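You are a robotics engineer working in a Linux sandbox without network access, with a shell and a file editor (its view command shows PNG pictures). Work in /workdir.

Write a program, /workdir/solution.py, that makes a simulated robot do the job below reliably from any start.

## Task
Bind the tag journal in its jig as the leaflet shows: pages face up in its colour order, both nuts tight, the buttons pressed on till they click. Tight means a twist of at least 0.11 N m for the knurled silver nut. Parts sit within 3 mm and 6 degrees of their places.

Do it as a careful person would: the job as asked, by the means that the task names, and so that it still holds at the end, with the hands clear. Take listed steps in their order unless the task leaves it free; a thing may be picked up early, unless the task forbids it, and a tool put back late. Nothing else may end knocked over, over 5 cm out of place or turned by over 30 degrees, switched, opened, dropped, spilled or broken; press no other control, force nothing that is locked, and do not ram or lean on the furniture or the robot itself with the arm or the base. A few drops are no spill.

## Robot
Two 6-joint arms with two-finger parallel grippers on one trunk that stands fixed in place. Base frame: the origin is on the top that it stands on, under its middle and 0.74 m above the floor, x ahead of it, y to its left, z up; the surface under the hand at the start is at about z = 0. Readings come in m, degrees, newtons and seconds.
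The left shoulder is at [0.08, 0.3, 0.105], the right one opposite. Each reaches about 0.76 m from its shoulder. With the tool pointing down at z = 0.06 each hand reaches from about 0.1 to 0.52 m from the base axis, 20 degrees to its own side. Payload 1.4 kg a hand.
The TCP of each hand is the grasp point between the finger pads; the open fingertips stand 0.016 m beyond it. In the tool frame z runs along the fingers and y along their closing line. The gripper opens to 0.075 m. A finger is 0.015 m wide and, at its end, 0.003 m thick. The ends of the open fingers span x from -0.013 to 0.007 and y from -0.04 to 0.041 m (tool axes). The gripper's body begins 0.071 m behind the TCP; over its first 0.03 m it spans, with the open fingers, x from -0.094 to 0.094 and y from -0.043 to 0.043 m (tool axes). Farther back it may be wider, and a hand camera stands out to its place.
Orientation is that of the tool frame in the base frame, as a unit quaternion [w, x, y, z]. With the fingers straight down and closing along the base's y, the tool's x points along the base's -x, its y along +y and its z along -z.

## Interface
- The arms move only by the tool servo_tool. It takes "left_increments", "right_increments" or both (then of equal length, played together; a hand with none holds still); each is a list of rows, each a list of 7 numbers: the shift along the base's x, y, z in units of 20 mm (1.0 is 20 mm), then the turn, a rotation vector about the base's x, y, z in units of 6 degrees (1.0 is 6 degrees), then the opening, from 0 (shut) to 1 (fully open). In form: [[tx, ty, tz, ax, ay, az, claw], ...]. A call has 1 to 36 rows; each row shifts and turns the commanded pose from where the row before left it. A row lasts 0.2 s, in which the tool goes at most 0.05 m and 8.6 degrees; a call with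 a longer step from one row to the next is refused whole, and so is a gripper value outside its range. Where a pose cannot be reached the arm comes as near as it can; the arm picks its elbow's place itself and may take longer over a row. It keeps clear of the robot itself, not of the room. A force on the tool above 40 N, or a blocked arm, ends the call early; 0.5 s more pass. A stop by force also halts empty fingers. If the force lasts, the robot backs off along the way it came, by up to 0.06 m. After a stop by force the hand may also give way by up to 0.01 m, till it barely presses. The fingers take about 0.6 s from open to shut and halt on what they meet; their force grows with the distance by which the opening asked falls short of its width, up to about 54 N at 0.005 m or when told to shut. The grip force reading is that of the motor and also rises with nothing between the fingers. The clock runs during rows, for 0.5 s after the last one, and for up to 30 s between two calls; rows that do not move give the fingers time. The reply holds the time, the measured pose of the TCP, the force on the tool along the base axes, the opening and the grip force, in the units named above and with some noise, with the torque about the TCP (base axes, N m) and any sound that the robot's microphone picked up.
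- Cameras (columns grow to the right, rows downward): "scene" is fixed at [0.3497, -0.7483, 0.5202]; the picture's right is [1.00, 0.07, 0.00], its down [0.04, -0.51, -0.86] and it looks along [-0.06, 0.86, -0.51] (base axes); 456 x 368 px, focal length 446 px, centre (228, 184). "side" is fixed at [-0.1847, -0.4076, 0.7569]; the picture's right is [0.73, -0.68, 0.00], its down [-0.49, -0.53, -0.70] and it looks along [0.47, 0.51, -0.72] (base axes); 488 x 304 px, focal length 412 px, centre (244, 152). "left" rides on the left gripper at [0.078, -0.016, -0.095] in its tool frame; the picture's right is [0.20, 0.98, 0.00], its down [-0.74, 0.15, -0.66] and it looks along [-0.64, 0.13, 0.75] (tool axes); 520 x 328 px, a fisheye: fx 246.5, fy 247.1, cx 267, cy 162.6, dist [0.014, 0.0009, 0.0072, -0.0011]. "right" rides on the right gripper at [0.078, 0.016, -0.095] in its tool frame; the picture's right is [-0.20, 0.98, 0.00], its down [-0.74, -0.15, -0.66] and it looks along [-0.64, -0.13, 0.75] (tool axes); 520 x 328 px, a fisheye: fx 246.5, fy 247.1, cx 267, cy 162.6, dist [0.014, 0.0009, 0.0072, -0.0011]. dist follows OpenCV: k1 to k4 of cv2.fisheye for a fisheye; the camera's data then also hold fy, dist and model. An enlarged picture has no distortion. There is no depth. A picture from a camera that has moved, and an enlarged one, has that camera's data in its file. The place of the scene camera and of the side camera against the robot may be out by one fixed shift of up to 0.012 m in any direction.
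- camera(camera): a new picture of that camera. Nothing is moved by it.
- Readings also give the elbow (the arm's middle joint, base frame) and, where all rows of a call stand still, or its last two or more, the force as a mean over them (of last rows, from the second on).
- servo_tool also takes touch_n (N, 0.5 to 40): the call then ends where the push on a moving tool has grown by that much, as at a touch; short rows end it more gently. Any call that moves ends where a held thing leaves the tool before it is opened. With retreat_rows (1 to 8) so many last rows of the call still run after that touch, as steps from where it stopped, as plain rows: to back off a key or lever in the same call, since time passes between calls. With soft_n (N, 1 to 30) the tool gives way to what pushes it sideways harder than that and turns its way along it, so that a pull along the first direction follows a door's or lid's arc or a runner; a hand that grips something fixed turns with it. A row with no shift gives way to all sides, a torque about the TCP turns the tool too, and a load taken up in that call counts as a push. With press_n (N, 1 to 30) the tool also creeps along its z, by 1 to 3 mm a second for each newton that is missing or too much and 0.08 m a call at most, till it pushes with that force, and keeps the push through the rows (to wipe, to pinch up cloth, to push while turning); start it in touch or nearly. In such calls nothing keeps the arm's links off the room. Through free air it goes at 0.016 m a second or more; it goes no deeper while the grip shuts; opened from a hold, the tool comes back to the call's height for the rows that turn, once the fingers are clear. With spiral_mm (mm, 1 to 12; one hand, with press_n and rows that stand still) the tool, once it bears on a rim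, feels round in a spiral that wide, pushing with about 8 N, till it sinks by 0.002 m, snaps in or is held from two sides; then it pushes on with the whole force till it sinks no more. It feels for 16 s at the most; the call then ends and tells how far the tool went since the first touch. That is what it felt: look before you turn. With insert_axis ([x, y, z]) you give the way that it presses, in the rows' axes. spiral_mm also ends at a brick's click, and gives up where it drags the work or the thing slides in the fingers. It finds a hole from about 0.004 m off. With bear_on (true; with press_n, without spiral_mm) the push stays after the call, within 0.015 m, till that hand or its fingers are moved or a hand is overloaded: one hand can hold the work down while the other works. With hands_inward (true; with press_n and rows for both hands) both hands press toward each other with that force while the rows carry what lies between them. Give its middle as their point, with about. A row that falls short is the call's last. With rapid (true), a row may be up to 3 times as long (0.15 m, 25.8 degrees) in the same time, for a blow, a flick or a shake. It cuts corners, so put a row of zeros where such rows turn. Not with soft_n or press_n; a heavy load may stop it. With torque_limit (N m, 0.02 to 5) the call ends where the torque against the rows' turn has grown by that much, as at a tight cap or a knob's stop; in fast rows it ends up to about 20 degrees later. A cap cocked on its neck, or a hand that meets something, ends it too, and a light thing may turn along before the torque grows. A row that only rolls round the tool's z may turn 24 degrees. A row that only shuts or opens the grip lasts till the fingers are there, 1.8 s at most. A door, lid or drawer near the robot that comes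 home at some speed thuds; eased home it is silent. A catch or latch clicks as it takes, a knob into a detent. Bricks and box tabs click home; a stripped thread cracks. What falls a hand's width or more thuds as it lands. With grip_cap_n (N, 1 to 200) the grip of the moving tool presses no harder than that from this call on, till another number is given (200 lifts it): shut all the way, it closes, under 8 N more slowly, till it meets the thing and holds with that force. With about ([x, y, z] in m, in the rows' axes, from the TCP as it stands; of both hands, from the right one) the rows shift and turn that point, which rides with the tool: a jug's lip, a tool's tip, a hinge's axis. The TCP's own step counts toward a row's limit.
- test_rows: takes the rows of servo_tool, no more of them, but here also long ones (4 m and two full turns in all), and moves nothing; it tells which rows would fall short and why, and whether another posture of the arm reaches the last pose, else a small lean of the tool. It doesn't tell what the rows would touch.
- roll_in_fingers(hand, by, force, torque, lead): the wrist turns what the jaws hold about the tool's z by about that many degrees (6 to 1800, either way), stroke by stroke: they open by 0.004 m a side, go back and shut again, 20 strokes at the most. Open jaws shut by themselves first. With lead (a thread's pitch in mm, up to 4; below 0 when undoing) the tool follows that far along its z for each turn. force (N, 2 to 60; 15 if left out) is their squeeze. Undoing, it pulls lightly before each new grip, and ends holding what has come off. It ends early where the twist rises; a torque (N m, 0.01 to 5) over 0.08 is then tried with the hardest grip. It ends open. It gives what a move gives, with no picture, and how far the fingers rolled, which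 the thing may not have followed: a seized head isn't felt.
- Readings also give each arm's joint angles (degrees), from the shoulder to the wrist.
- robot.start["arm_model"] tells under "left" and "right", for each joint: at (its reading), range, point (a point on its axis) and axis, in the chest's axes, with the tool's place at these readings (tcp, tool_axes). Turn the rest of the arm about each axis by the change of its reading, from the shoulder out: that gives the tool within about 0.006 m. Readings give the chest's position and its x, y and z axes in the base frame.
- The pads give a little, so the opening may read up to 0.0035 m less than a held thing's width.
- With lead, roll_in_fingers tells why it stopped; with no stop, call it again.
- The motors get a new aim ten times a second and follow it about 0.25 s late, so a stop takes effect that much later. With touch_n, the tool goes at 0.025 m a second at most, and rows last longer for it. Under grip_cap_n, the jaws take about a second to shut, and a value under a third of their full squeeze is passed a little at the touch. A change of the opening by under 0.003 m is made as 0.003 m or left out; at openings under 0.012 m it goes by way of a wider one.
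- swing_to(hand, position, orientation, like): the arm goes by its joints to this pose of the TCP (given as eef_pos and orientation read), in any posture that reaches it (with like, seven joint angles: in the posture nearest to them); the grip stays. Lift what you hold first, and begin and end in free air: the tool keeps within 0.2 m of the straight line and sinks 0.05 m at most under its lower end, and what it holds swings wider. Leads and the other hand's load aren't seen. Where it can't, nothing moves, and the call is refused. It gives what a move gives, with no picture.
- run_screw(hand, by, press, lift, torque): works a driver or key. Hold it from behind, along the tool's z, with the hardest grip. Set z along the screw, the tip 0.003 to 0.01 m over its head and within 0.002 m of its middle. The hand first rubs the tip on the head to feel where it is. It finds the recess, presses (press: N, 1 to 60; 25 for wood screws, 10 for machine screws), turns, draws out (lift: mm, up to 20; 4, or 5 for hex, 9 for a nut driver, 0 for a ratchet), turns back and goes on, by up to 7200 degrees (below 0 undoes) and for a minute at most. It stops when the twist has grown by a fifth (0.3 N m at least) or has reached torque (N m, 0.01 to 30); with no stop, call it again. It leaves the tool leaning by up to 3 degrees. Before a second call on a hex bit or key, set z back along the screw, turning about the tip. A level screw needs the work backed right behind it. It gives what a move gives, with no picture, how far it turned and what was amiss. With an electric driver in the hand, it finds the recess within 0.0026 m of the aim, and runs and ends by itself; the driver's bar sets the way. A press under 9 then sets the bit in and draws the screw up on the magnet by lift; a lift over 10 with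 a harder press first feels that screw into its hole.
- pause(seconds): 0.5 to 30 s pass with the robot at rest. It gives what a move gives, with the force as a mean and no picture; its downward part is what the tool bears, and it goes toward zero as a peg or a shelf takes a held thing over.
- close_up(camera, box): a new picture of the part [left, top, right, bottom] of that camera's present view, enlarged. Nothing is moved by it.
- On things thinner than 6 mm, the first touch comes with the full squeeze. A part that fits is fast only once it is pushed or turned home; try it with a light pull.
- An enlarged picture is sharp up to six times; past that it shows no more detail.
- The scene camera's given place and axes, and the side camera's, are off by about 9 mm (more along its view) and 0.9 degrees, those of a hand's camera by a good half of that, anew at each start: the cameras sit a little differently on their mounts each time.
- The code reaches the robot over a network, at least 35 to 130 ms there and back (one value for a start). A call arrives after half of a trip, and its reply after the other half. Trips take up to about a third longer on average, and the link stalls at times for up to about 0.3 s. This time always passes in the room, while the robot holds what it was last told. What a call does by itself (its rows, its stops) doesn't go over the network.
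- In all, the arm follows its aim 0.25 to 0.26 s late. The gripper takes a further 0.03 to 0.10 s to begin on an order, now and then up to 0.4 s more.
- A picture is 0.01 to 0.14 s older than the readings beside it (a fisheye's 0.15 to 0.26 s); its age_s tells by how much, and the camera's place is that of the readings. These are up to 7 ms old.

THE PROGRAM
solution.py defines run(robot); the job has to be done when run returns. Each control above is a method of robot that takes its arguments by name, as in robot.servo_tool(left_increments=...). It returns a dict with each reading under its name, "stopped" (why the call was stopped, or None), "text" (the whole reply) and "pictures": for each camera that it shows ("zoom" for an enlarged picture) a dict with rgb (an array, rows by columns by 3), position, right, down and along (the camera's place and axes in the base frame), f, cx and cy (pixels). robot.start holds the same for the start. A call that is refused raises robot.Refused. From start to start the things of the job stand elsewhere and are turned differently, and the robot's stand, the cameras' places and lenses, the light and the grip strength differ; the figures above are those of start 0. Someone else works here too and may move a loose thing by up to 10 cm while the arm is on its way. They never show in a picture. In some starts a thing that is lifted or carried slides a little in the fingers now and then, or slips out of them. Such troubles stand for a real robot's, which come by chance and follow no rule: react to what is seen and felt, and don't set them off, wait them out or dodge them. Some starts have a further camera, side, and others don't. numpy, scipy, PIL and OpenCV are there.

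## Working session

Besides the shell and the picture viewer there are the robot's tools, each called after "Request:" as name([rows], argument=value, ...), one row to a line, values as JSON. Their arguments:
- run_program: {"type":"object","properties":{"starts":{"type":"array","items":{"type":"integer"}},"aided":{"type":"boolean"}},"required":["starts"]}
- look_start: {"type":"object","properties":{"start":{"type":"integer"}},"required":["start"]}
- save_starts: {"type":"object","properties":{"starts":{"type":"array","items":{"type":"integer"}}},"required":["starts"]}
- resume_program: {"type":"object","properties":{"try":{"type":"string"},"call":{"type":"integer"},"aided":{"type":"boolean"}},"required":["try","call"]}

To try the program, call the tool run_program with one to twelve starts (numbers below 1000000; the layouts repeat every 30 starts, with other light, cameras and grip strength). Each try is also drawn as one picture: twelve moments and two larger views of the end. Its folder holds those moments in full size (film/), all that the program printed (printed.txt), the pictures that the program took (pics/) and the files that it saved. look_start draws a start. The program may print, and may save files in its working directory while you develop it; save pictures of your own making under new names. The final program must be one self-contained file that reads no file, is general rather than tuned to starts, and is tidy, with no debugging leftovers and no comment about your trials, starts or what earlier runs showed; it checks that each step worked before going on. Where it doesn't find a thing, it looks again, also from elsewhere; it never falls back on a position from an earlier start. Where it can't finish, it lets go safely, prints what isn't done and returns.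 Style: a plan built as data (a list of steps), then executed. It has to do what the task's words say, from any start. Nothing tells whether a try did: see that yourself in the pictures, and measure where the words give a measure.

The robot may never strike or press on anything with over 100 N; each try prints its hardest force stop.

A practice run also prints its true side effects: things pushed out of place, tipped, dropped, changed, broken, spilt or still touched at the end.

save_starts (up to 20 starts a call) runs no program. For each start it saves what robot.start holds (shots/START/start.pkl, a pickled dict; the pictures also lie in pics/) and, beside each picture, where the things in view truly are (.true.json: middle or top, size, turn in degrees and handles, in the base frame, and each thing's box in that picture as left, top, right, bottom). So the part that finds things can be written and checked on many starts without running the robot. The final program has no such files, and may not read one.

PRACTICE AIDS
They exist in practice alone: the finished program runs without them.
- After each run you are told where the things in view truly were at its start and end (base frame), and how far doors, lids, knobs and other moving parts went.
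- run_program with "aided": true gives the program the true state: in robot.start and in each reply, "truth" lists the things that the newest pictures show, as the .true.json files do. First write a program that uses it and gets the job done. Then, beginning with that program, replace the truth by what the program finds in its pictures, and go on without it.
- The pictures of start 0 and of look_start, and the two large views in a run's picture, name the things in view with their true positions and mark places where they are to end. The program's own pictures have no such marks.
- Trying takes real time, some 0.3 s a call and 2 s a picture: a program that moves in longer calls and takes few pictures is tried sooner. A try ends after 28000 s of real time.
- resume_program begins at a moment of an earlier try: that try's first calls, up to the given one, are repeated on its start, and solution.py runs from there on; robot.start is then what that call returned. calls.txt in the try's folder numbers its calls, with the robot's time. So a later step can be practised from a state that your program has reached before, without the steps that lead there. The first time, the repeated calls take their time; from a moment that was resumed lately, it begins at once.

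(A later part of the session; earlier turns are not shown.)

Request:
run_program(starts=[140,144,151,152,153,154,157,159,163,166,171,178], aided=true)

```text
start 140: the program ran to its end; ended at 1673 s after 856 calls; force stops 0; side effects: none; picture: runs/031_start140/film.png
truly, at the start (base frame, m): black tag page middle [0.243, 0.195, 0.02], turned -90.0 degrees; brown spacer strip middle [0.233, 0.08, 0.019], turned -90.0 degrees; pink tag page middle [0.338, -0.295, 0.02], turned -90.0 degrees; brown spacer strip middle [0.233, 0.024, 0.019], turned -90.0 degrees; cream tag page middle [0.433, 0.045, 0.02], turned -90.0 degrees; brown spacer strip middle [0.233, -0.032, 0.019], turned -90.0 degrees; teal tag page middle [0.338, 0.195, 0.02], turned -90.0 degrees; brown spacer strip middle [0.233, -0.088, 0.019], turned -90.0 degrees; yellow tag page middle [0.338, 0.045, 0.02], turned -90.0 degrees; brown spacer strip middle [0.233, -0.144, 0.019], turned -90.0 degrees; purple tag page middle [0.433, 0.195, 0.02], turned -90.0 degrees; brown spacer strip middle [0.233, -0.2, 0.019], turned -90.0 degrees; red front cover middle [0.433, -0.295, 0.022], turned -90.0 degrees; brass binding bar middle [0.233, -0.28, 0.019], turned -90.0 degrees; knurled silver nut middle [0.226, -0.511, 0.015], turned 147.0 degrees; knurled silver nut middle [0.164, -0.502, 0.006], turned 49.0 degrees
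truly, at the end (base frame, m): black tag page middle [0.347, -0.12, 0.016], turned -91.0 degrees; brown spacer strip middle [0.348, -0.067, 0.017], turned -90.0 degrees; pink tag page middle [0.348, -0.12, 0.021], turned -90.0 degrees; brown spacer strip middle [0.349, -0.066, 0.022], turned -90.0 degrees; cream tag page middle [0.349, -0.121, 0.027], turned -90.0 degrees; brown spacer strip middle [0.348, -0.066, 0.027], turned -91.0 degrees; teal tag page middle [0.348, -0.12, 0.032], turned -91.0 degrees; brown spacer strip middle [0.349, -0.067, 0.033], turned -90.0 degrees; yellow tag page middle [0.349, -0.121, 0.037], turned -90.0 degrees; brown spacer strip middle [0.349, -0.067, 0.038], turned -90.0 degrees; purple tag page middle [0.349, -0.12, 0.043], turned -90.0 degrees; brown spacer strip middle [0.348, -0.067, 0.043], turned -90.0 degrees; red front cover middle [0.348, -0.119, 0.05], turned -90.0 degrees; brass binding bar middle [0.348, -0.066, 0.05], turned -90.0 degrees; knurled silver nut middle [0.367, -0.067, 0.057], turned 35.0 degrees; large cream button middle [0.348, -0.158, 0.055], turned 59.0 degrees
The journal is bound.

start 144: the program ran to its end; ended at 1611 s after 881 calls; force stops 0; side effects: none; picture: runs/031_start144/film.png
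truly, at the start (base frame, m): black tag page middle [0.243, 0.295, 0.02], turned -90.0 degrees; brown spacer strip middle [0.233, 0.18, 0.019], turned -90.0 degrees; pink tag page middle [0.338, -0.195, 0.02], turned -90.0 degrees; brown spacer strip middle [0.233, 0.124, 0.019], turned -90.0 degrees; cream tag page middle [0.433, 0.145, 0.02], turned -90.0 degrees; brown spacer strip middle [0.233, 0.068, 0.019], turned -90.0 degrees; teal tag page middle [0.338, 0.295, 0.02], turned -90.0 degrees; brown spacer strip middle [0.233, 0.012, 0.019], turned -90.0 degrees; yellow tag page middle [0.338, 0.145, 0.02], turned -90.0 degrees; brown spacer strip middle [0.233, -0.044, 0.019], turned -90.0 degrees; purple tag page middle [0.433, 0.295, 0.02], turned -90.0 degrees; brown spacer strip middle [0.233, -0.1, 0.019], turned -90.0 degrees; red front cover middle [0.433, -0.195, 0.022], turned -90.0 degrees; brass binding bar middle [0.233, -0.18, 0.019], turned -90.0 degrees; knurled silver nut middle [0.288, -0.377, 0.015], turned -43.0 degrees; knurled silver nut middle [0.169, -0.196, 0.006], turned 171.0 degrees
truly, at the end (base frame, m): black tag page middle [0.348, -0.02, 0.016], turned -91.0 degrees; brown spacer strip middle [0.349, 0.033, 0.017], turned -91.0 degrees; pink tag page middle [0.348, -0.021, 0.021], turned -91.0 degrees; brown spacer strip middle [0.348, 0.033, 0.022], turned -91.0 degrees; cream tag page middle [0.349, -0.021, 0.027], turned -90.0 degrees; brown spacer strip middle [0.349, 0.033, 0.027], turned -90.0 degrees; teal tag page middle [0.349, -0.02, 0.032], turned -91.0 degrees; brown spacer strip middle [0.349, 0.033, 0.033], turned -91.0 degrees; yellow tag page middle [0.349, -0.021, 0.037], turned -91.0 degrees; brown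 spacer strip middle [0.349, 0.033, 0.038], turned -91.0 degrees; purple tag page middle [0.349, -0.021, 0.043], turned -91.0 degrees; brown spacer strip middle [0.349, 0.033, 0.043], turned -90.0 degrees; red front cover middle [0.348, -0.02, 0.05], turned -91.0 degrees; brass binding bar middle [0.348, 0.034, 0.05], turned -91.0 degrees; knurled silver nut middle [0.367, 0.033, 0.057], turned -161.0 degrees; knurled silver nut middle [0.331, 0.034, 0.057], turned 169.0 degrees
The journal is bound.

start 151: the program ran to its end; ended at 2549 s after 1172 calls; force stops 0; side effects: none; picture: runs/031_start151/film.png
truly, at the start (base frame, m): black tag page middle [0.243, 0.095, 0.02], turned -90.0 degrees; brown spacer strip middle [0.233, -0.02, 0.019], turned -90.0 degrees; pink tag page middle [0.338, -0.395, 0.02], turned -90.0 degrees; brown spacer strip middle [0.233, -0.076, 0.019], turned -90.0 degrees; cream tag page middle [0.433, -0.055, 0.02], turned -90.0 degrees; brown spacer strip middle [0.233, -0.132, 0.019], turned -90.0 degrees; teal tag page middle [0.338, 0.095, 0.02], turned -90.0 degrees; brown spacer strip middle [0.233, -0.188, 0.019], turned -90.0 degrees; yellow tag page middle [0.338, -0.055, 0.02], turned -90.0 degrees; brown spacer strip middle [0.233, -0.244, 0.019], turned -90.0 degrees; purple tag page middle [0.433, 0.095, 0.02], turned -90.0 degrees; brown spacer strip middle [0.233, -0.3, 0.019], turned -90.0 degrees; red front cover middle [0.433, -0.395, 0.022], turned -90.0 degrees; brass binding bar middle [0.233, -0.38, 0.019], turned -90.0 degrees; knurled silver nut middle [0.254, -0.571, 0.015], turned -171.0 degrees; knurled silver nut middle [0.177, -0.56, 0.007], turned -93.0 degrees
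truly, at the end (base frame, m): black tag page middle [0.348, -0.22, 0.016], turned -90.0 degrees; brown spacer strip middle [0.348, -0.167, 0.017], turned -91.0 degrees; pink tag page middle [0.349, -0.22, 0.021], turned -90.0 degrees; brown spacer strip middle [0.348, -0.167, 0.022], turned -90.0 degrees; cream tag page middle [0.349, -0.22, 0.027], turned -90.0 degrees; brown spacer strip middle [0.348, -0.167, 0.027], turned -90.0 degrees; teal tag page middle [0.348, -0.221, 0.032], turned -90.0 degrees; brown spacer strip middle [0.349, -0.167, 0.033], turned -91.0 degrees; yellow tag page middle [0.349, -0.221, 0.037], turned -91.0 degrees; brown spacer strip middle [0.349, -0.167, 0.038], turned -91.0 degrees; purple tag page middle [0.347, -0.221, 0.043], turned -91.0 degrees; brown spacer strip middle [0.349, -0.167, 0.043], turned -91.0 degrees; red front cover middle [0.347, -0.219, 0.05], turned -91.0 degrees; brass binding bar middle [0.348, -0.166, 0.05], turned 89.0 degrees; knurled silver nut middle [0.367, -0.167, 0.057], turned -96.0 degrees; knurled silver nut middle [0.331, -0.166, 0.057], turned 79.0 degrees
y", line 1978, in run
    undone = list(itertools.dropwhile(binder.achieves, PLAN))
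  File "solution.py", line 2028, in g
    try: r = f(self, *a, **k)
             ~^^^^^^^^^^^^^^^
  File "solution.py", line 1954, in achieves
    step.action(self, *step.arguments)
    ~~~~~~~~~~~^^^^^^^^^^^^^^^^^^^^^^^
  File "solution.py", line 1916, in press_on
    arm = self._fetch(name, self.stud.pose, 20 * MM)
  File "solution.py", line 1723, in _fetch
    thing = self.scout.find(name)
  File "solution.py", line 2074, in _find2
    except Trouble as e: raise RuntimeError(f'DEV ABORT {e}')
                         ^^^^^^^^^^^^^^^^^^^^^^^^^^^^^^^^^^^^
RuntimeError: DEV ABORT no teal button is to be seen

start 152: the program ran to its end; ended at 1541 s after 865 calls; force stops 0; side effects: none; picture: runs/031_start152/film.png
truly, at the start (base frame, m): black tag page middle [0.243, 0.245, 0.02], turned -90.0 degrees; brown spacer strip middle [0.233, 0.13, 0.019], turned -90.0 degrees; pink tag page middle [0.338, -0.245, 0.02], turned -90.0 degrees; brown spacer strip middle [0.233, 0.074, 0.019], turned -90.0 degrees; cream tag page middle [0.433, 0.095, 0.02], turned -90.0 degrees; brown spacer strip middle [0.233, 0.018, 0.019], turned -90.0 degrees; teal tag page middle [0.338, 0.245, 0.02], turned -90.0 degrees; brown spacer strip middle [0.233, -0.038, 0.019], turned -90.0 degrees; yellow tag page middle [0.338, 0.095, 0.02], turned -90.0 degrees; brown spacer strip middle [0.233, -0.094, 0.019], turned -90.0 degrees; purple tag page middle [0.433, 0.245, 0.02], turned -90.0 degrees; brown spacer strip middle [0.233, -0.15, 0.019], turned -90.0 degrees; red front cover middle [0.433, -0.245, 0.022], turned -90.0 degrees; brass binding bar middle [0.233, -0.23, 0.019], turned -90.0 degrees; knurled silver nut middle [0.164, -0.076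, 0.006], turned -64.0 degrees; knurled silver nut middle [0.132, -0.256, 0.006], turned -108.0 degrees
truly, at the end (base frame, m): black tag page middle [0.348, -0.07, 0.016], turned -91.0 degrees; brown spacer strip middle [0.348, -0.016, 0.017], turned -89.0 degrees; pink tag page middle [0.347, -0.07, 0.021], turned -91.0 degrees; brown spacer strip middle [0.348, -0.016, 0.022], turned -91.0 degrees; cream tag page middle [0.347, -0.069, 0.027], turned -91.0 degrees; brown spacer strip middle [0.349, -0.017, 0.027], turned -91.0 degrees; teal tag page middle [0.347, -0.07, 0.032], turned -91.0 degrees; brown spacer strip middle [0.348, -0.017, 0.033], turned -91.0 degrees; yellow tag page middle [0.347, -0.07, 0.037], turned -91.0 degrees; brown spacer strip middle [0.348, -0.017, 0.038], turned -90.0 degrees; purple tag page middle [0.348, -0.07, 0.043], turned -91.0 degrees; brown spacer strip middle [0.348, -0.017, 0.043], turned -91.0 degrees; red front cover middle [0.347, -0.069, 0.05], turned -91.0 degrees; brass binding bar middle [0.348, -0.015, 0.05], turned -91.0 degrees; knurled silver nut middle [0.33, -0.016, 0.057], turned 106.0 degrees; knurled silver nut middle [0.366, -0.016, 0.057], turned -10.0 degrees
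The journal is bound.

start 153: the program ran to its end; ended at 1578 s after 874 calls; force stops 0; side effects: none; picture: runs/031_start153/film.png
truly, at the start (base frame, m): black tag page middle [0.243, 0.195, 0.02], turned -90.0 degrees; brown spacer strip middle [0.233, 0.08, 0.019], turned -90.0 degrees; pink tag page middle [0.338, -0.295, 0.02], turned -90.0 degrees; brown spacer strip middle [0.233, 0.024, 0.019], turned -90.0 degrees; cream tag page middle [0.433, 0.045, 0.02], turned -90.0 degrees; brown spacer strip middle [0.233, -0.032, 0.019], turned -90.0 degrees; teal tag page middle [0.338, 0.195, 0.02], turned -90.0 degrees; brown spacer strip middle [0.233, -0.088, 0.019], turned -90.0 degrees; yellow tag page middle [0.338, 0.045, 0.02], turned -90.0 degrees; brown spacer strip middle [0.233, -0.144, 0.019], turned -90.0 degrees; purple tag page middle [0.433, 0.195, 0.02], turned -90.0 degrees; brown spacer strip middle [0.233, -0.2, 0.019], turned -90.0 degrees; red front cover middle [0.433, -0.295, 0.022], turned -90.0 degrees; brass binding bar middle [0.233, -0.28, 0.019], turned -90.0 degrees; knurled silver nut middle [0.165, -0.077, 0.006], turned 3.0 degrees; knurled silver nut middle [0.109, -0.183, 0.006], turned 52.0 degrees
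truly, at the end (base frame, m): black tag page middle [0.348, -0.121, 0.016], turned -90.0 degrees; brown spacer strip middle [0.348, -0.067, 0.017], turned -91.0 degrees; pink tag page middle [0.348, -0.12, 0.021], turned -91.0 degrees; brown spacer strip middle [0.348, -0.067, 0.022], turned -90.0 degrees; cream tag page middle [0.348, -0.12, 0.027], turned -91.0 degrees; brown spacer strip middle [0.348, -0.067, 0.027], turned -90.0 degrees; teal tag page middle [0.349, -0.121, 0.032], turned -90.0 degrees; brown spacer strip middle [0.348, -0.068, 0.033], turned -90.0 degrees; yellow tag page middle [0.348, -0.121, 0.037], turned -90.0 degrees; brown spacer strip middle [0.349, -0.068, 0.038], turned -90.0 degrees; purple tag page middle [0.348, -0.121, 0.043], turned -90.0 degrees; brown spacer strip middle [0.348, -0.068, 0.043], turned -90.0 degrees; red front cover middle [0.348, -0.12, 0.05], turned -90.0 degrees; brass binding bar middle [0.348, -0.066, 0.05], turned -91.0 degrees; knurled silver nut middle [0.33, -0.067, 0.057], turned 94.0 degrees; knurled silver nut middle [0.366, -0.067, 0.057], turned 175.0 degrees
thread the purple page on the posts: the purple page slipped out of the fingers
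The journal is bound.

start 154: the program ran to its end; ended at 1718 s after 907 calls; force stops 0; side effects: none; picture: runs/031_start154/film.png
truly, at the start (base frame, m): black tag page middle [0.243, 0.295, 0.02], turned -90.0 degrees; brown spacer strip middle [0.233, 0.18, 0.019], turned -90.0 degrees; pink tag page middle [0.338, -0.195, 0.02], turned -90.0 degrees; brown spacer strip middle [0.233, 0.124, 0.019], turned -90.0 degrees; cream tag page middle [0.433, 0.145, 0.02], turned -90.0 degrees; brown spacer strip middle [0.233, 0.068, 0.019], turned -90.0 degrees; teal tag page middle [0.338, 0.295, 0.02], turned -90.0 degrees; brown spacer strip middle [0.233, 0.012, 0.019], turned -90.0 degrees; yellow tag page middle [0.338, 0.145, 0.02], turned -90.0 degrees; brown spacer strip middle [0.233, -0.044, 0.019], turned -90.0 degrees; purple tag page middle [0.433, 0.295, 0.02], turned -90.0 degrees; brown spacer strip middle [0.233, -0.1, 0.019], turned -90.0 degrees; red front cover middle [0.433, -0.195, 0.022], turned -90.0 degrees; brass binding bar middle [0.233, -0.18, 0.019], turned -90.0 degrees; knurled silver nut middle [0.284, -0.422, 0.007], turned 174.0 degrees; knurled silver nut middle [0.219, -0.362, 0.015], turned 78.0 degrees
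truly, at the end (base frame, m): black tag page middle [0.348, -0.019, 0.016], turned -90.0 degrees; brown spacer strip middle [0.349, 0.034, 0.017], turned -90.0 degrees; pink tag page middle [0.348, -0.02, 0.021], turned -90.0 degrees; brown spacer strip middle [0.349, 0.034, 0.022], turned -90.0 degrees; cream tag page middle [0.348, -0.02, 0.027], turned -90.0 degrees; brown spacer strip middle [0.348, 0.034, 0.027], turned -90.0 degrees; teal tag page middle [0.349, -0.02, 0.032], turned -90.0 degrees; brown spacer strip middle [0.349, 0.033, 0.033], turned -90.0 degrees; yellow tag page middle [0.349, -0.02, 0.037], turned -90.0 degrees; brown spacer strip middle [0.349, 0.033, 0.038], turned -91.0 degrees; purple tag page middle [0.348, -0.02, 0.043], turned -91.0 degrees; brown spacer strip middle [0.348, 0.033, 0.043], turned -91.0 degrees; red front cover middle [0.348, -0.019, 0.05], turned -90.0 degrees; brass binding bar middle [0.348, 0.035, 0.05], turned -91.0 degrees; knurled silver nut middle [0.367, 0.034, 0.057], turned 114.0 degrees; knurled silver nut middle [0.331, 0.034, 0.057], turned -51.0 degrees
set on the second nut: the nut slipped out of the fingers
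The journal is bound.

start 157: the program ran to its end; ended at 1607 s after 901 calls; force stops 0; side effects: none; picture: runs/031_start157/film.png
truly, at the start (base frame, m): black tag page middle [0.243, 0.395, 0.02], turned -90.0 degrees; brown spacer strip middle [0.233, 0.28, 0.019], turned -90.0 degrees; pink tag page middle [0.338, -0.095, 0.02], turned -90.0 degrees; brown spacer strip middle [0.233, 0.224, 0.019], turned -90.0 degrees; cream tag page middle [0.433, 0.245, 0.02], turned -90.0 degrees; brown spacer strip middle [0.233, 0.168, 0.019], turned -90.0 degrees; teal tag page middle [0.338, 0.395, 0.02], turned -90.0 degrees; brown spacer strip middle [0.233, 0.112, 0.019], turned -90.0 degrees; yellow tag page middle [0.338, 0.245, 0.02], turned -90.0 degrees; brown spacer strip middle [0.233, 0.056, 0.019], turned -90.0 degrees; purple tag page middle [0.433, 0.395, 0.02], turned -90.0 degrees; brown spacer strip middle [0.233, 0.0, 0.019], turned -90.0 degrees; red front cover middle [0.433, -0.095, 0.022], turned -90.0 degrees; brass binding bar middle [0.233, -0.08, 0.019], turned -90.0 degrees; knurled silver nut middle [0.12, 0.095, 0.006], turned -107.0 degrees; large cream button middle [0.35, -0.313, 0.014], turned -37.0 degrees
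truly, at the end (base frame, m): black tag page middle [0.349, 0.08, 0.016], turned -90.0 degrees; brown spacer strip middle [0.349, 0.134, 0.017], turned -89.0 degrees; pink tag page middle [0.349, 0.08, 0.021], turned -90.0 degrees; brown spacer strip middle [0.348, 0.134, 0.022], turned -90.0 degrees; cream tag page middle [0.349, 0.08, 0.027], turned -90.0 degrees; brown spacer strip middle [0.349, 0.133, 0.027], turned -89.0 degrees; teal tag page middle [0.349, 0.08, 0.032], turned -90.0 degrees; brown spacer strip middle [0.349, 0.133, 0.033], turned -89.0 degrees; yellow tag page middle [0.349, 0.079, 0.037], turned -90.0 degrees; brown spacer strip middle [0.349, 0.133, 0.038], turned -90.0 degrees; purple tag page middle [0.348, 0.08, 0.043], turned -90.0 degrees; brown spacer strip middle [0.349, 0.133, 0.043], turned -90.0 degrees; red front cover middle [0.348, 0.081, 0.05], turned -90.0 degrees; brass binding bar middle [0.348, 0.134, 0.05], turned -90.0 degrees; knurled silver nut middle [0.331, 0.134, 0.058], turned -53.0 degrees; knurled silver nut middle [0.367, 0.134, 0.057], turned -56.0 degrees
The journal is bound.

start 159: the program ran to its end; ended at 1604 s after 910 calls; force stops 0; side effects: none; picture: runs/031_start159/film.png
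truly, at the start (base frame, m): black tag page middle [0.243, 0.395, 0.02], turned -90.0 degrees; brown spacer strip middle [0.233, 0.28, 0.019], turned -90.0 degrees; pink tag page middle [0.338, -0.095, 0.02], turned -90.0 degrees; brown spacer strip middle [0.233, 0.224, 0.019], turned -90.0 degrees; cream tag page middle [0.433, 0.245, 0.02], turned -90.0 degrees; brown spacer strip middle [0.233, 0.168, 0.019], turned -90.0 degrees; teal tag page middle [0.338, 0.395, 0.02], turned -90.0 degrees; brown spacer strip middle [0.233, 0.112, 0.019], turned -90.0 degrees; yellow tag page middle [0.338, 0.245, 0.02], turned -90.0 degrees; brown spacer strip middle [0.233, 0.056, 0.019], turned -90.0 degrees; purple tag page middle [0.433, 0.395, 0.02], turned -90.0 degrees; brown spacer strip middle [0.233, 0.0, 0.019], turned -90.0 degrees; red front cover middle [0.433, -0.095, 0.022], turned -90.0 degrees; brass binding bar middle [0.233, -0.08, 0.019], turned -90.0 degrees; knurled silver nut middle [0.148, 0.034, 0.006], turned -101.0 degrees; knurled silver nut middle [0.299, -0.267, 0.015], turned -180.0 degrees
truly, at the end (base frame, m): black tag page middle [0.349, 0.079, 0.016], turned -90.0 degrees; brown spacer strip middle [0.348, 0.133, 0.017], turned -91.0 degrees; pink tag page middle [0.348, 0.079, 0.021], turned -90.0 degrees; brown spacer strip middle [0.348, 0.133, 0.022], turned -91.0 degrees; cream tag page middle [0.348, 0.08, 0.027], turned -91.0 degrees; brown spacer strip middle [0.349, 0.133, 0.027], turned -90.0 degrees; teal tag page middle [0.348, 0.08, 0.032], turned -91.0 degrees; brown spacer strip middle [0.349, 0.133, 0.033], turned -91.0 degrees; yellow tag page middle [0.348, 0.079, 0.037], turned -90.0 degrees; brown spacer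 strip middle [0.349, 0.132, 0.038], turned -90.0 degrees; purple tag page middle [0.348, 0.079, 0.043], turned -91.0 degrees; brown spacer strip middle [0.348, 0.133, 0.043], turned -91.0 degrees; red front cover middle [0.347, 0.08, 0.05], turned -91.0 degrees; brass binding bar middle [0.348, 0.134, 0.05], turned -91.0 degrees; knurled silver nut middle [0.366, 0.133, 0.057], turned -79.0 degrees; large cream button middle [0.347, 0.041, 0.055], turned -31.0 degrees
The journal is bound.

start 163: the program ran to its end; ended at 1501 s after 821 calls; force stops 0; side effects: none; picture: runs/031_start163/film.png
truly, at the start (base frame, m): black tag page middle [0.243, 0.345, 0.02], turned -90.0 degrees; brown spacer strip middle [0.233, 0.23, 0.019], turned -90.0 degrees; pink tag page middle [0.338, -0.145, 0.02], turned -90.0 degrees; brown spacer strip middle [0.233, 0.174, 0.019], turned -90.0 degrees; cream tag page middle [0.433, 0.195, 0.02], turned -90.0 degrees; brown spacer strip middle [0.233, 0.118, 0.019], turned -90.0 degrees; teal tag page middle [0.338, 0.345, 0.02], turned -90.0 degrees; brown spacer strip middle [0.233, 0.062, 0.019], turned -90.0 degrees; yellow tag page middle [0.338, 0.195, 0.02], turned -90.0 degrees; brown spacer strip middle [0.233, 0.006, 0.019], turned -90.0 degrees; purple tag page middle [0.433, 0.345, 0.02], turned -90.0 degrees; brown spacer strip middle [0.233, -0.05, 0.019], turned -90.0 degrees; red front cover middle [0.433, -0.145, 0.022], turned -90.0 degrees; brass binding bar middle [0.233, -0.13, 0.019], turned -90.0 degrees; knurled silver nut middle [0.164, 0.104, 0.006], turned -171.0 degrees; knurled silver nut middle [0.295, -0.315, 0.015], turned 102.0 degrees
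truly, at the end (base frame, m): black tag page middle [0.349, 0.029, 0.016], turned -90.0 degrees; brown spacer strip middle [0.349, 0.083, 0.017], turned -90.0 degrees; pink tag page middle [0.348, 0.029, 0.021], turned -91.0 degrees; brown spacer strip middle [0.348, 0.083, 0.022], turned -90.0 degrees; cream tag page middle [0.349, 0.029, 0.027], turned -90.0 degrees; brown spacer strip middle [0.349, 0.083, 0.027], turned -90.0 degrees; teal tag page middle [0.349, 0.029, 0.032], turned -90.0 degrees; brown spacer strip middle [0.349, 0.082, 0.033], turned -90.0 degrees; yellow tag page middle [0.349, 0.029, 0.037], turned -90.0 degrees; brown spacer strip middle [0.349, 0.082, 0.038], turned -90.0 degrees; purple tag page middle [0.349, 0.029, 0.043], turned -91.0 degrees; brown spacer strip middle [0.349, 0.082, 0.043], turned -90.0 degrees; red front cover middle [0.348, 0.03, 0.05], turned -91.0 degrees; brass binding bar middle [0.348, 0.084, 0.05], turned -91.0 degrees; knurled silver nut middle [0.331, 0.083, 0.057], turned -87.0 degrees; knurled silver nut middle [0.367, 0.083, 0.057], turned -67.0 degrees
The journal is bound.

start 166: the program ran to its end; ended at 1588 s after 882 calls; force stops 2, the hardest at 40 N; side effects: none; picture: runs/031_start166/film.png
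truly, at the start (base frame, m): black tag page middle [0.243, 0.095, 0.02], turned -90.0 degrees; brown spacer strip middle [0.233, -0.02, 0.019], turned -90.0 degrees; pink tag page middle [0.338, -0.395, 0.02], turned -90.0 degrees; brown spacer strip middle [0.233, -0.076, 0.019], turned -90.0 degrees; cream tag page middle [0.433, -0.055, 0.02], turned -90.0 degrees; brown spacer strip middle [0.233, -0.132, 0.019], turned -90.0 degrees; teal tag page middle [0.338, 0.095, 0.02], turned -90.0 degrees; brown spacer strip middle [0.233, -0.188, 0.019], turned -90.0 degrees; yellow tag page middle [0.338, -0.055, 0.02], turned -90.0 degrees; brown spacer strip middle [0.233, -0.244, 0.019], turned -90.0 degrees; purple tag page middle [0.433, 0.095, 0.02], turned -90.0 degrees; brown spacer strip middle [0.233, -0.3, 0.019], turned -90.0 degrees; red front cover middle [0.433, -0.395, 0.022], turned -90.0 degrees; brass binding bar middle [0.233, -0.38, 0.019], turned -90.0 degrees; knurled silver nut middle [0.173, -0.586, 0.006], turned 9.0 degrees; knurled silver nut middle [0.174, -0.358, 0.009], turned -20.0 degrees
truly, at the end (base frame, m): black tag page middle [0.347, -0.221, 0.016], turned -91.0 degrees; brown spacer strip middle [0.349, -0.167, 0.017], turned -91.0 degrees; pink tag page middle [0.348, -0.22, 0.021], turned -91.0 degrees; brown spacer strip middle [0.349, -0.167, 0.022], turned -91.0 degrees; cream tag page middle [0.348, -0.22, 0.027], turned -91.0 degrees; brown spacer strip middle [0.348, -0.167, 0.027], turned -92.0 degrees; teal tag page middle [0.349, -0.221, 0.032], turned -90.0 degrees; brown spacer strip middle [0.349, -0.168, 0.033], turned -91.0 degrees; yellow tag page middle [0.348, -0.221, 0.037], turned -90.0 degrees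; brown spacer strip middle [0.349, -0.168, 0.038], turned -91.0 degrees; purple tag page middle [0.347, -0.221, 0.043], turned -91.0 degrees; brown spacer strip middle [0.349, -0.167, 0.043], turned -90.0 degrees; red front cover middle [0.348, -0.22, 0.05], turned -90.0 degrees; brass binding bar middle [0.348, -0.166, 0.05], turned 89.0 degrees; knurled silver nut middle [0.367, -0.167, 0.058], turned -25.0 degrees; knurled silver nut middle [0.331, -0.167, 0.058], turned -24.0 degrees
thread the purple page on the posts: the purple page is not seen in its place
The journal is bound.

start 171: the program ran to its end; ended at 197 s after 89 calls; force stops 0; side effects: none; picture: runs/031_start171/film.png
truly, at the start (base frame, m): black tag page middle [0.193, 0.345, 0.02], turned -90.0 degrees; brown spacer strip middle [0.183, 0.23, 0.019], turned -90.0 degrees; pink tag page middle [0.288, -0.145, 0.02], turned -90.0 degrees; brown spacer strip middle [0.183, 0.174, 0.019], turned -90.0 degrees; cream tag page middle [0.383, 0.195, 0.02], turned -90.0 degrees; brown spacer strip middle [0.183, 0.118, 0.019], turned -90.0 degrees; teal tag page middle [0.288, 0.345, 0.02], turned -90.0 degrees; brown spacer strip middle [0.183, 0.062, 0.019], turned -90.0 degrees; yellow tag page middle [0.288, 0.195, 0.02], turned -90.0 degrees; brown spacer strip middle [0.183, 0.006, 0.019], turned -90.0 degrees; purple tag page middle [0.383, 0.345, 0.02], turned -90.0 degrees; brown spacer strip middle [0.183, -0.05, 0.019], turned -90.0 degrees; red front cover middle [0.383, -0.145, 0.022], turned -90.0 degrees; brass binding bar middle [0.183, -0.13, 0.019], turned -90.0 degrees; knurled silver nut middle [0.215, -0.255, 0.015], turned -127.0 degrees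; knurled silver nut middle [0.137, -0.082, 0.015], turned 138.0 degrees
truly, at the end (base frame, m): black tag page middle [0.193, 0.345, 0.02], turned -90.0 degrees; brown spacer strip middle [0.183, 0.23, 0.019], turned -90.0 degrees; pink tag page middle [0.288, -0.145, 0.02], turned -90.0 degrees; brown spacer strip middle [0.183, 0.174, 0.019], turned -90.0 degrees; cream tag page middle [0.383, 0.195, 0.02], turned -90.0 degrees; brown spacer strip middle [0.183, 0.118, 0.019], turned -90.0 degrees; teal tag page middle [0.288, 0.345, 0.02], turned -90.0 degrees; brown spacer strip middle [0.183, 0.062, 0.019], turned -90.0 degrees; yellow tag page middle [0.288, 0.195, 0.02], turned -90.0 degrees; brown spacer strip middle [0.183, 0.006, 0.019], turned -90.0 degrees; purple tag page middle [0.383, 0.345, 0.02], turned -90.0 degrees; brown spacer strip middle [0.183, -0.05, 0.019], turned -90.0 degrees; red front cover middle [0.383, -0.145, 0.022], turned -90.0 degrees; brass binding bar middle [0.183, -0.13, 0.019], turned -90.0 degrees; knurled silver nut middle [0.215, -0.255, 0.015], turned -127.0 degrees; knurled silver nut middle [0.137, -0.082, 0.015], turned 138.0 degrees
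thread the black page on the posts: no arm can bring the black page from where it lies
thread the black page on the posts: no arm can bring the black page from where it lies
thread the black page on the posts: no arm can bring the black page from where it lies
thread the black page on the posts: no arm can bring the black page from where it lies
thread the black page on the posts: no arm can bring the black page from where it lies
thread the black page on the posts: no arm can bring the black page from where it lies
thread the black page on the posts: no arm can bring the black page from where it lies
Not done: thread the black page on the posts; thread the spacer on the posts; thread the pink page on the posts; thread the spacer on the posts; thread the cream page on the posts; thread the spacer on the posts; thread the teal page on the posts; thread the spacer on the posts; thread the yellow page on the posts; thread the spacer on the posts; thread the purple page on the posts; thread the spacer on the posts; thread the red cover on the posts; thread the brass bar on the posts; set on the first nut; run the first nut down; set on the second nut; tighten the second nut; tighten the first nut; make sure of the second nut; press on the teal button; press on the cream button

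start 178: the program ran to its end; ended at 1513 s after 808 calls; force stops 0; side effects: none; picture: runs/031_start178/film.png
truly, at the start (base frame, m): black tag page middle [0.243, 0.095, 0.02], turned -90.0 degrees; brown spacer strip middle [0.233, -0.02, 0.019], turned -90.0 degrees; pink tag page middle [0.338, -0.395, 0.02], turned -90.0 degrees; brown spacer strip middle [0.233, -0.076, 0.019], turned -90.0 degrees; cream tag page middle [0.433, -0.055, 0.02], turned -90.0 degrees; brown spacer strip middle [0.233, -0.132, 0.019], turned -90.0 degrees; teal tag page middle [0.338, 0.095, 0.02], turned -90.0 degrees; brown spacer strip middle [0.233, -0.188, 0.019], turned -90.0 degrees; yellow tag page middle [0.338, -0.055, 0.02], turned -90.0 degrees; brown spacer strip middle [0.233, -0.244, 0.019], turned -90.0 degrees; purple tag page middle [0.433, 0.095, 0.02], turned -90.0 degrees; brown spacer strip middle [0.233, -0.3, 0.019], turned -90.0 degrees; red front cover middle [0.433, -0.395, 0.022], turned -90.0 degrees; brass binding bar middle [0.233, -0.38, 0.019], turned -90.0 degrees; knurled silver nut middle [0.282, -0.544, 0.015], turned 95.0 degrees; knurled silver nut middle [0.287, -0.302, 0.015], turned -14.0 degrees
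truly, at the end (base frame, m): black tag page middle [0.347, -0.221, 0.016], turned -91.0 degrees; brown spacer strip middle [0.349, -0.167, 0.017], turned -90.0 degrees; pink tag page middle [0.349, -0.22, 0.021], turned -90.0 degrees; brown spacer strip middle [0.349, -0.167, 0.022], turned -90.0 degrees; cream tag page middle [0.348, -0.221, 0.027], turned -90.0 degrees; brown spacer strip middle [0.349, -0.167, 0.027], turned -90.0 degrees; teal tag page middle [0.349, -0.221, 0.032], turned -90.0 degrees; brown spacer strip middle [0.349, -0.167, 0.033], turned -91.0 degrees; yellow tag page middle [0.349, -0.221, 0.037], turned -90.0 degrees; brown spacer strip middle [0.349, -0.167, 0.038], turned -90.0 degrees; purple tag page middle [0.349, -0.221, 0.043], turned -90.0 degrees; brown spacer strip middle [0.349, -0.167, 0.043], turned -91.0 degrees; red front cover middle [0.347, -0.22, 0.05], turned -91.0 degrees; brass binding bar middle [0.348, -0.166, 0.05], turned 88.0 degrees; knurled silver nut middle [0.367, -0.167, 0.057], turned -160.0 degrees; knurled silver nut middle [0.331, -0.166, 0.057], turned -3.0 degrees
The journal is bound.
```

```bash
cd /workdir && wc -l src/*.py && ls runs | tail -15
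```

```text
   205 src/a_core.py
   253 src/b_shapes.py
   200 src/c_vision.py
   130 src/d_belief.py
    95 src/dev_hooks.py
    31 src/dev_rec.py
   213 src/e_arm.py
   425 src/f_bench.py
   200 src/g_reach.py
   355 src/h_job.py
     5 src/state.py
    17 src/test_small.py
  2129 total
030_start147
030_start149
030_start150
031_start140
031_start144
031_start151
031_start152
031_start153
031_start154
031_start157
031_start159
031_start163
031_start166
031_start171
031_start178
```

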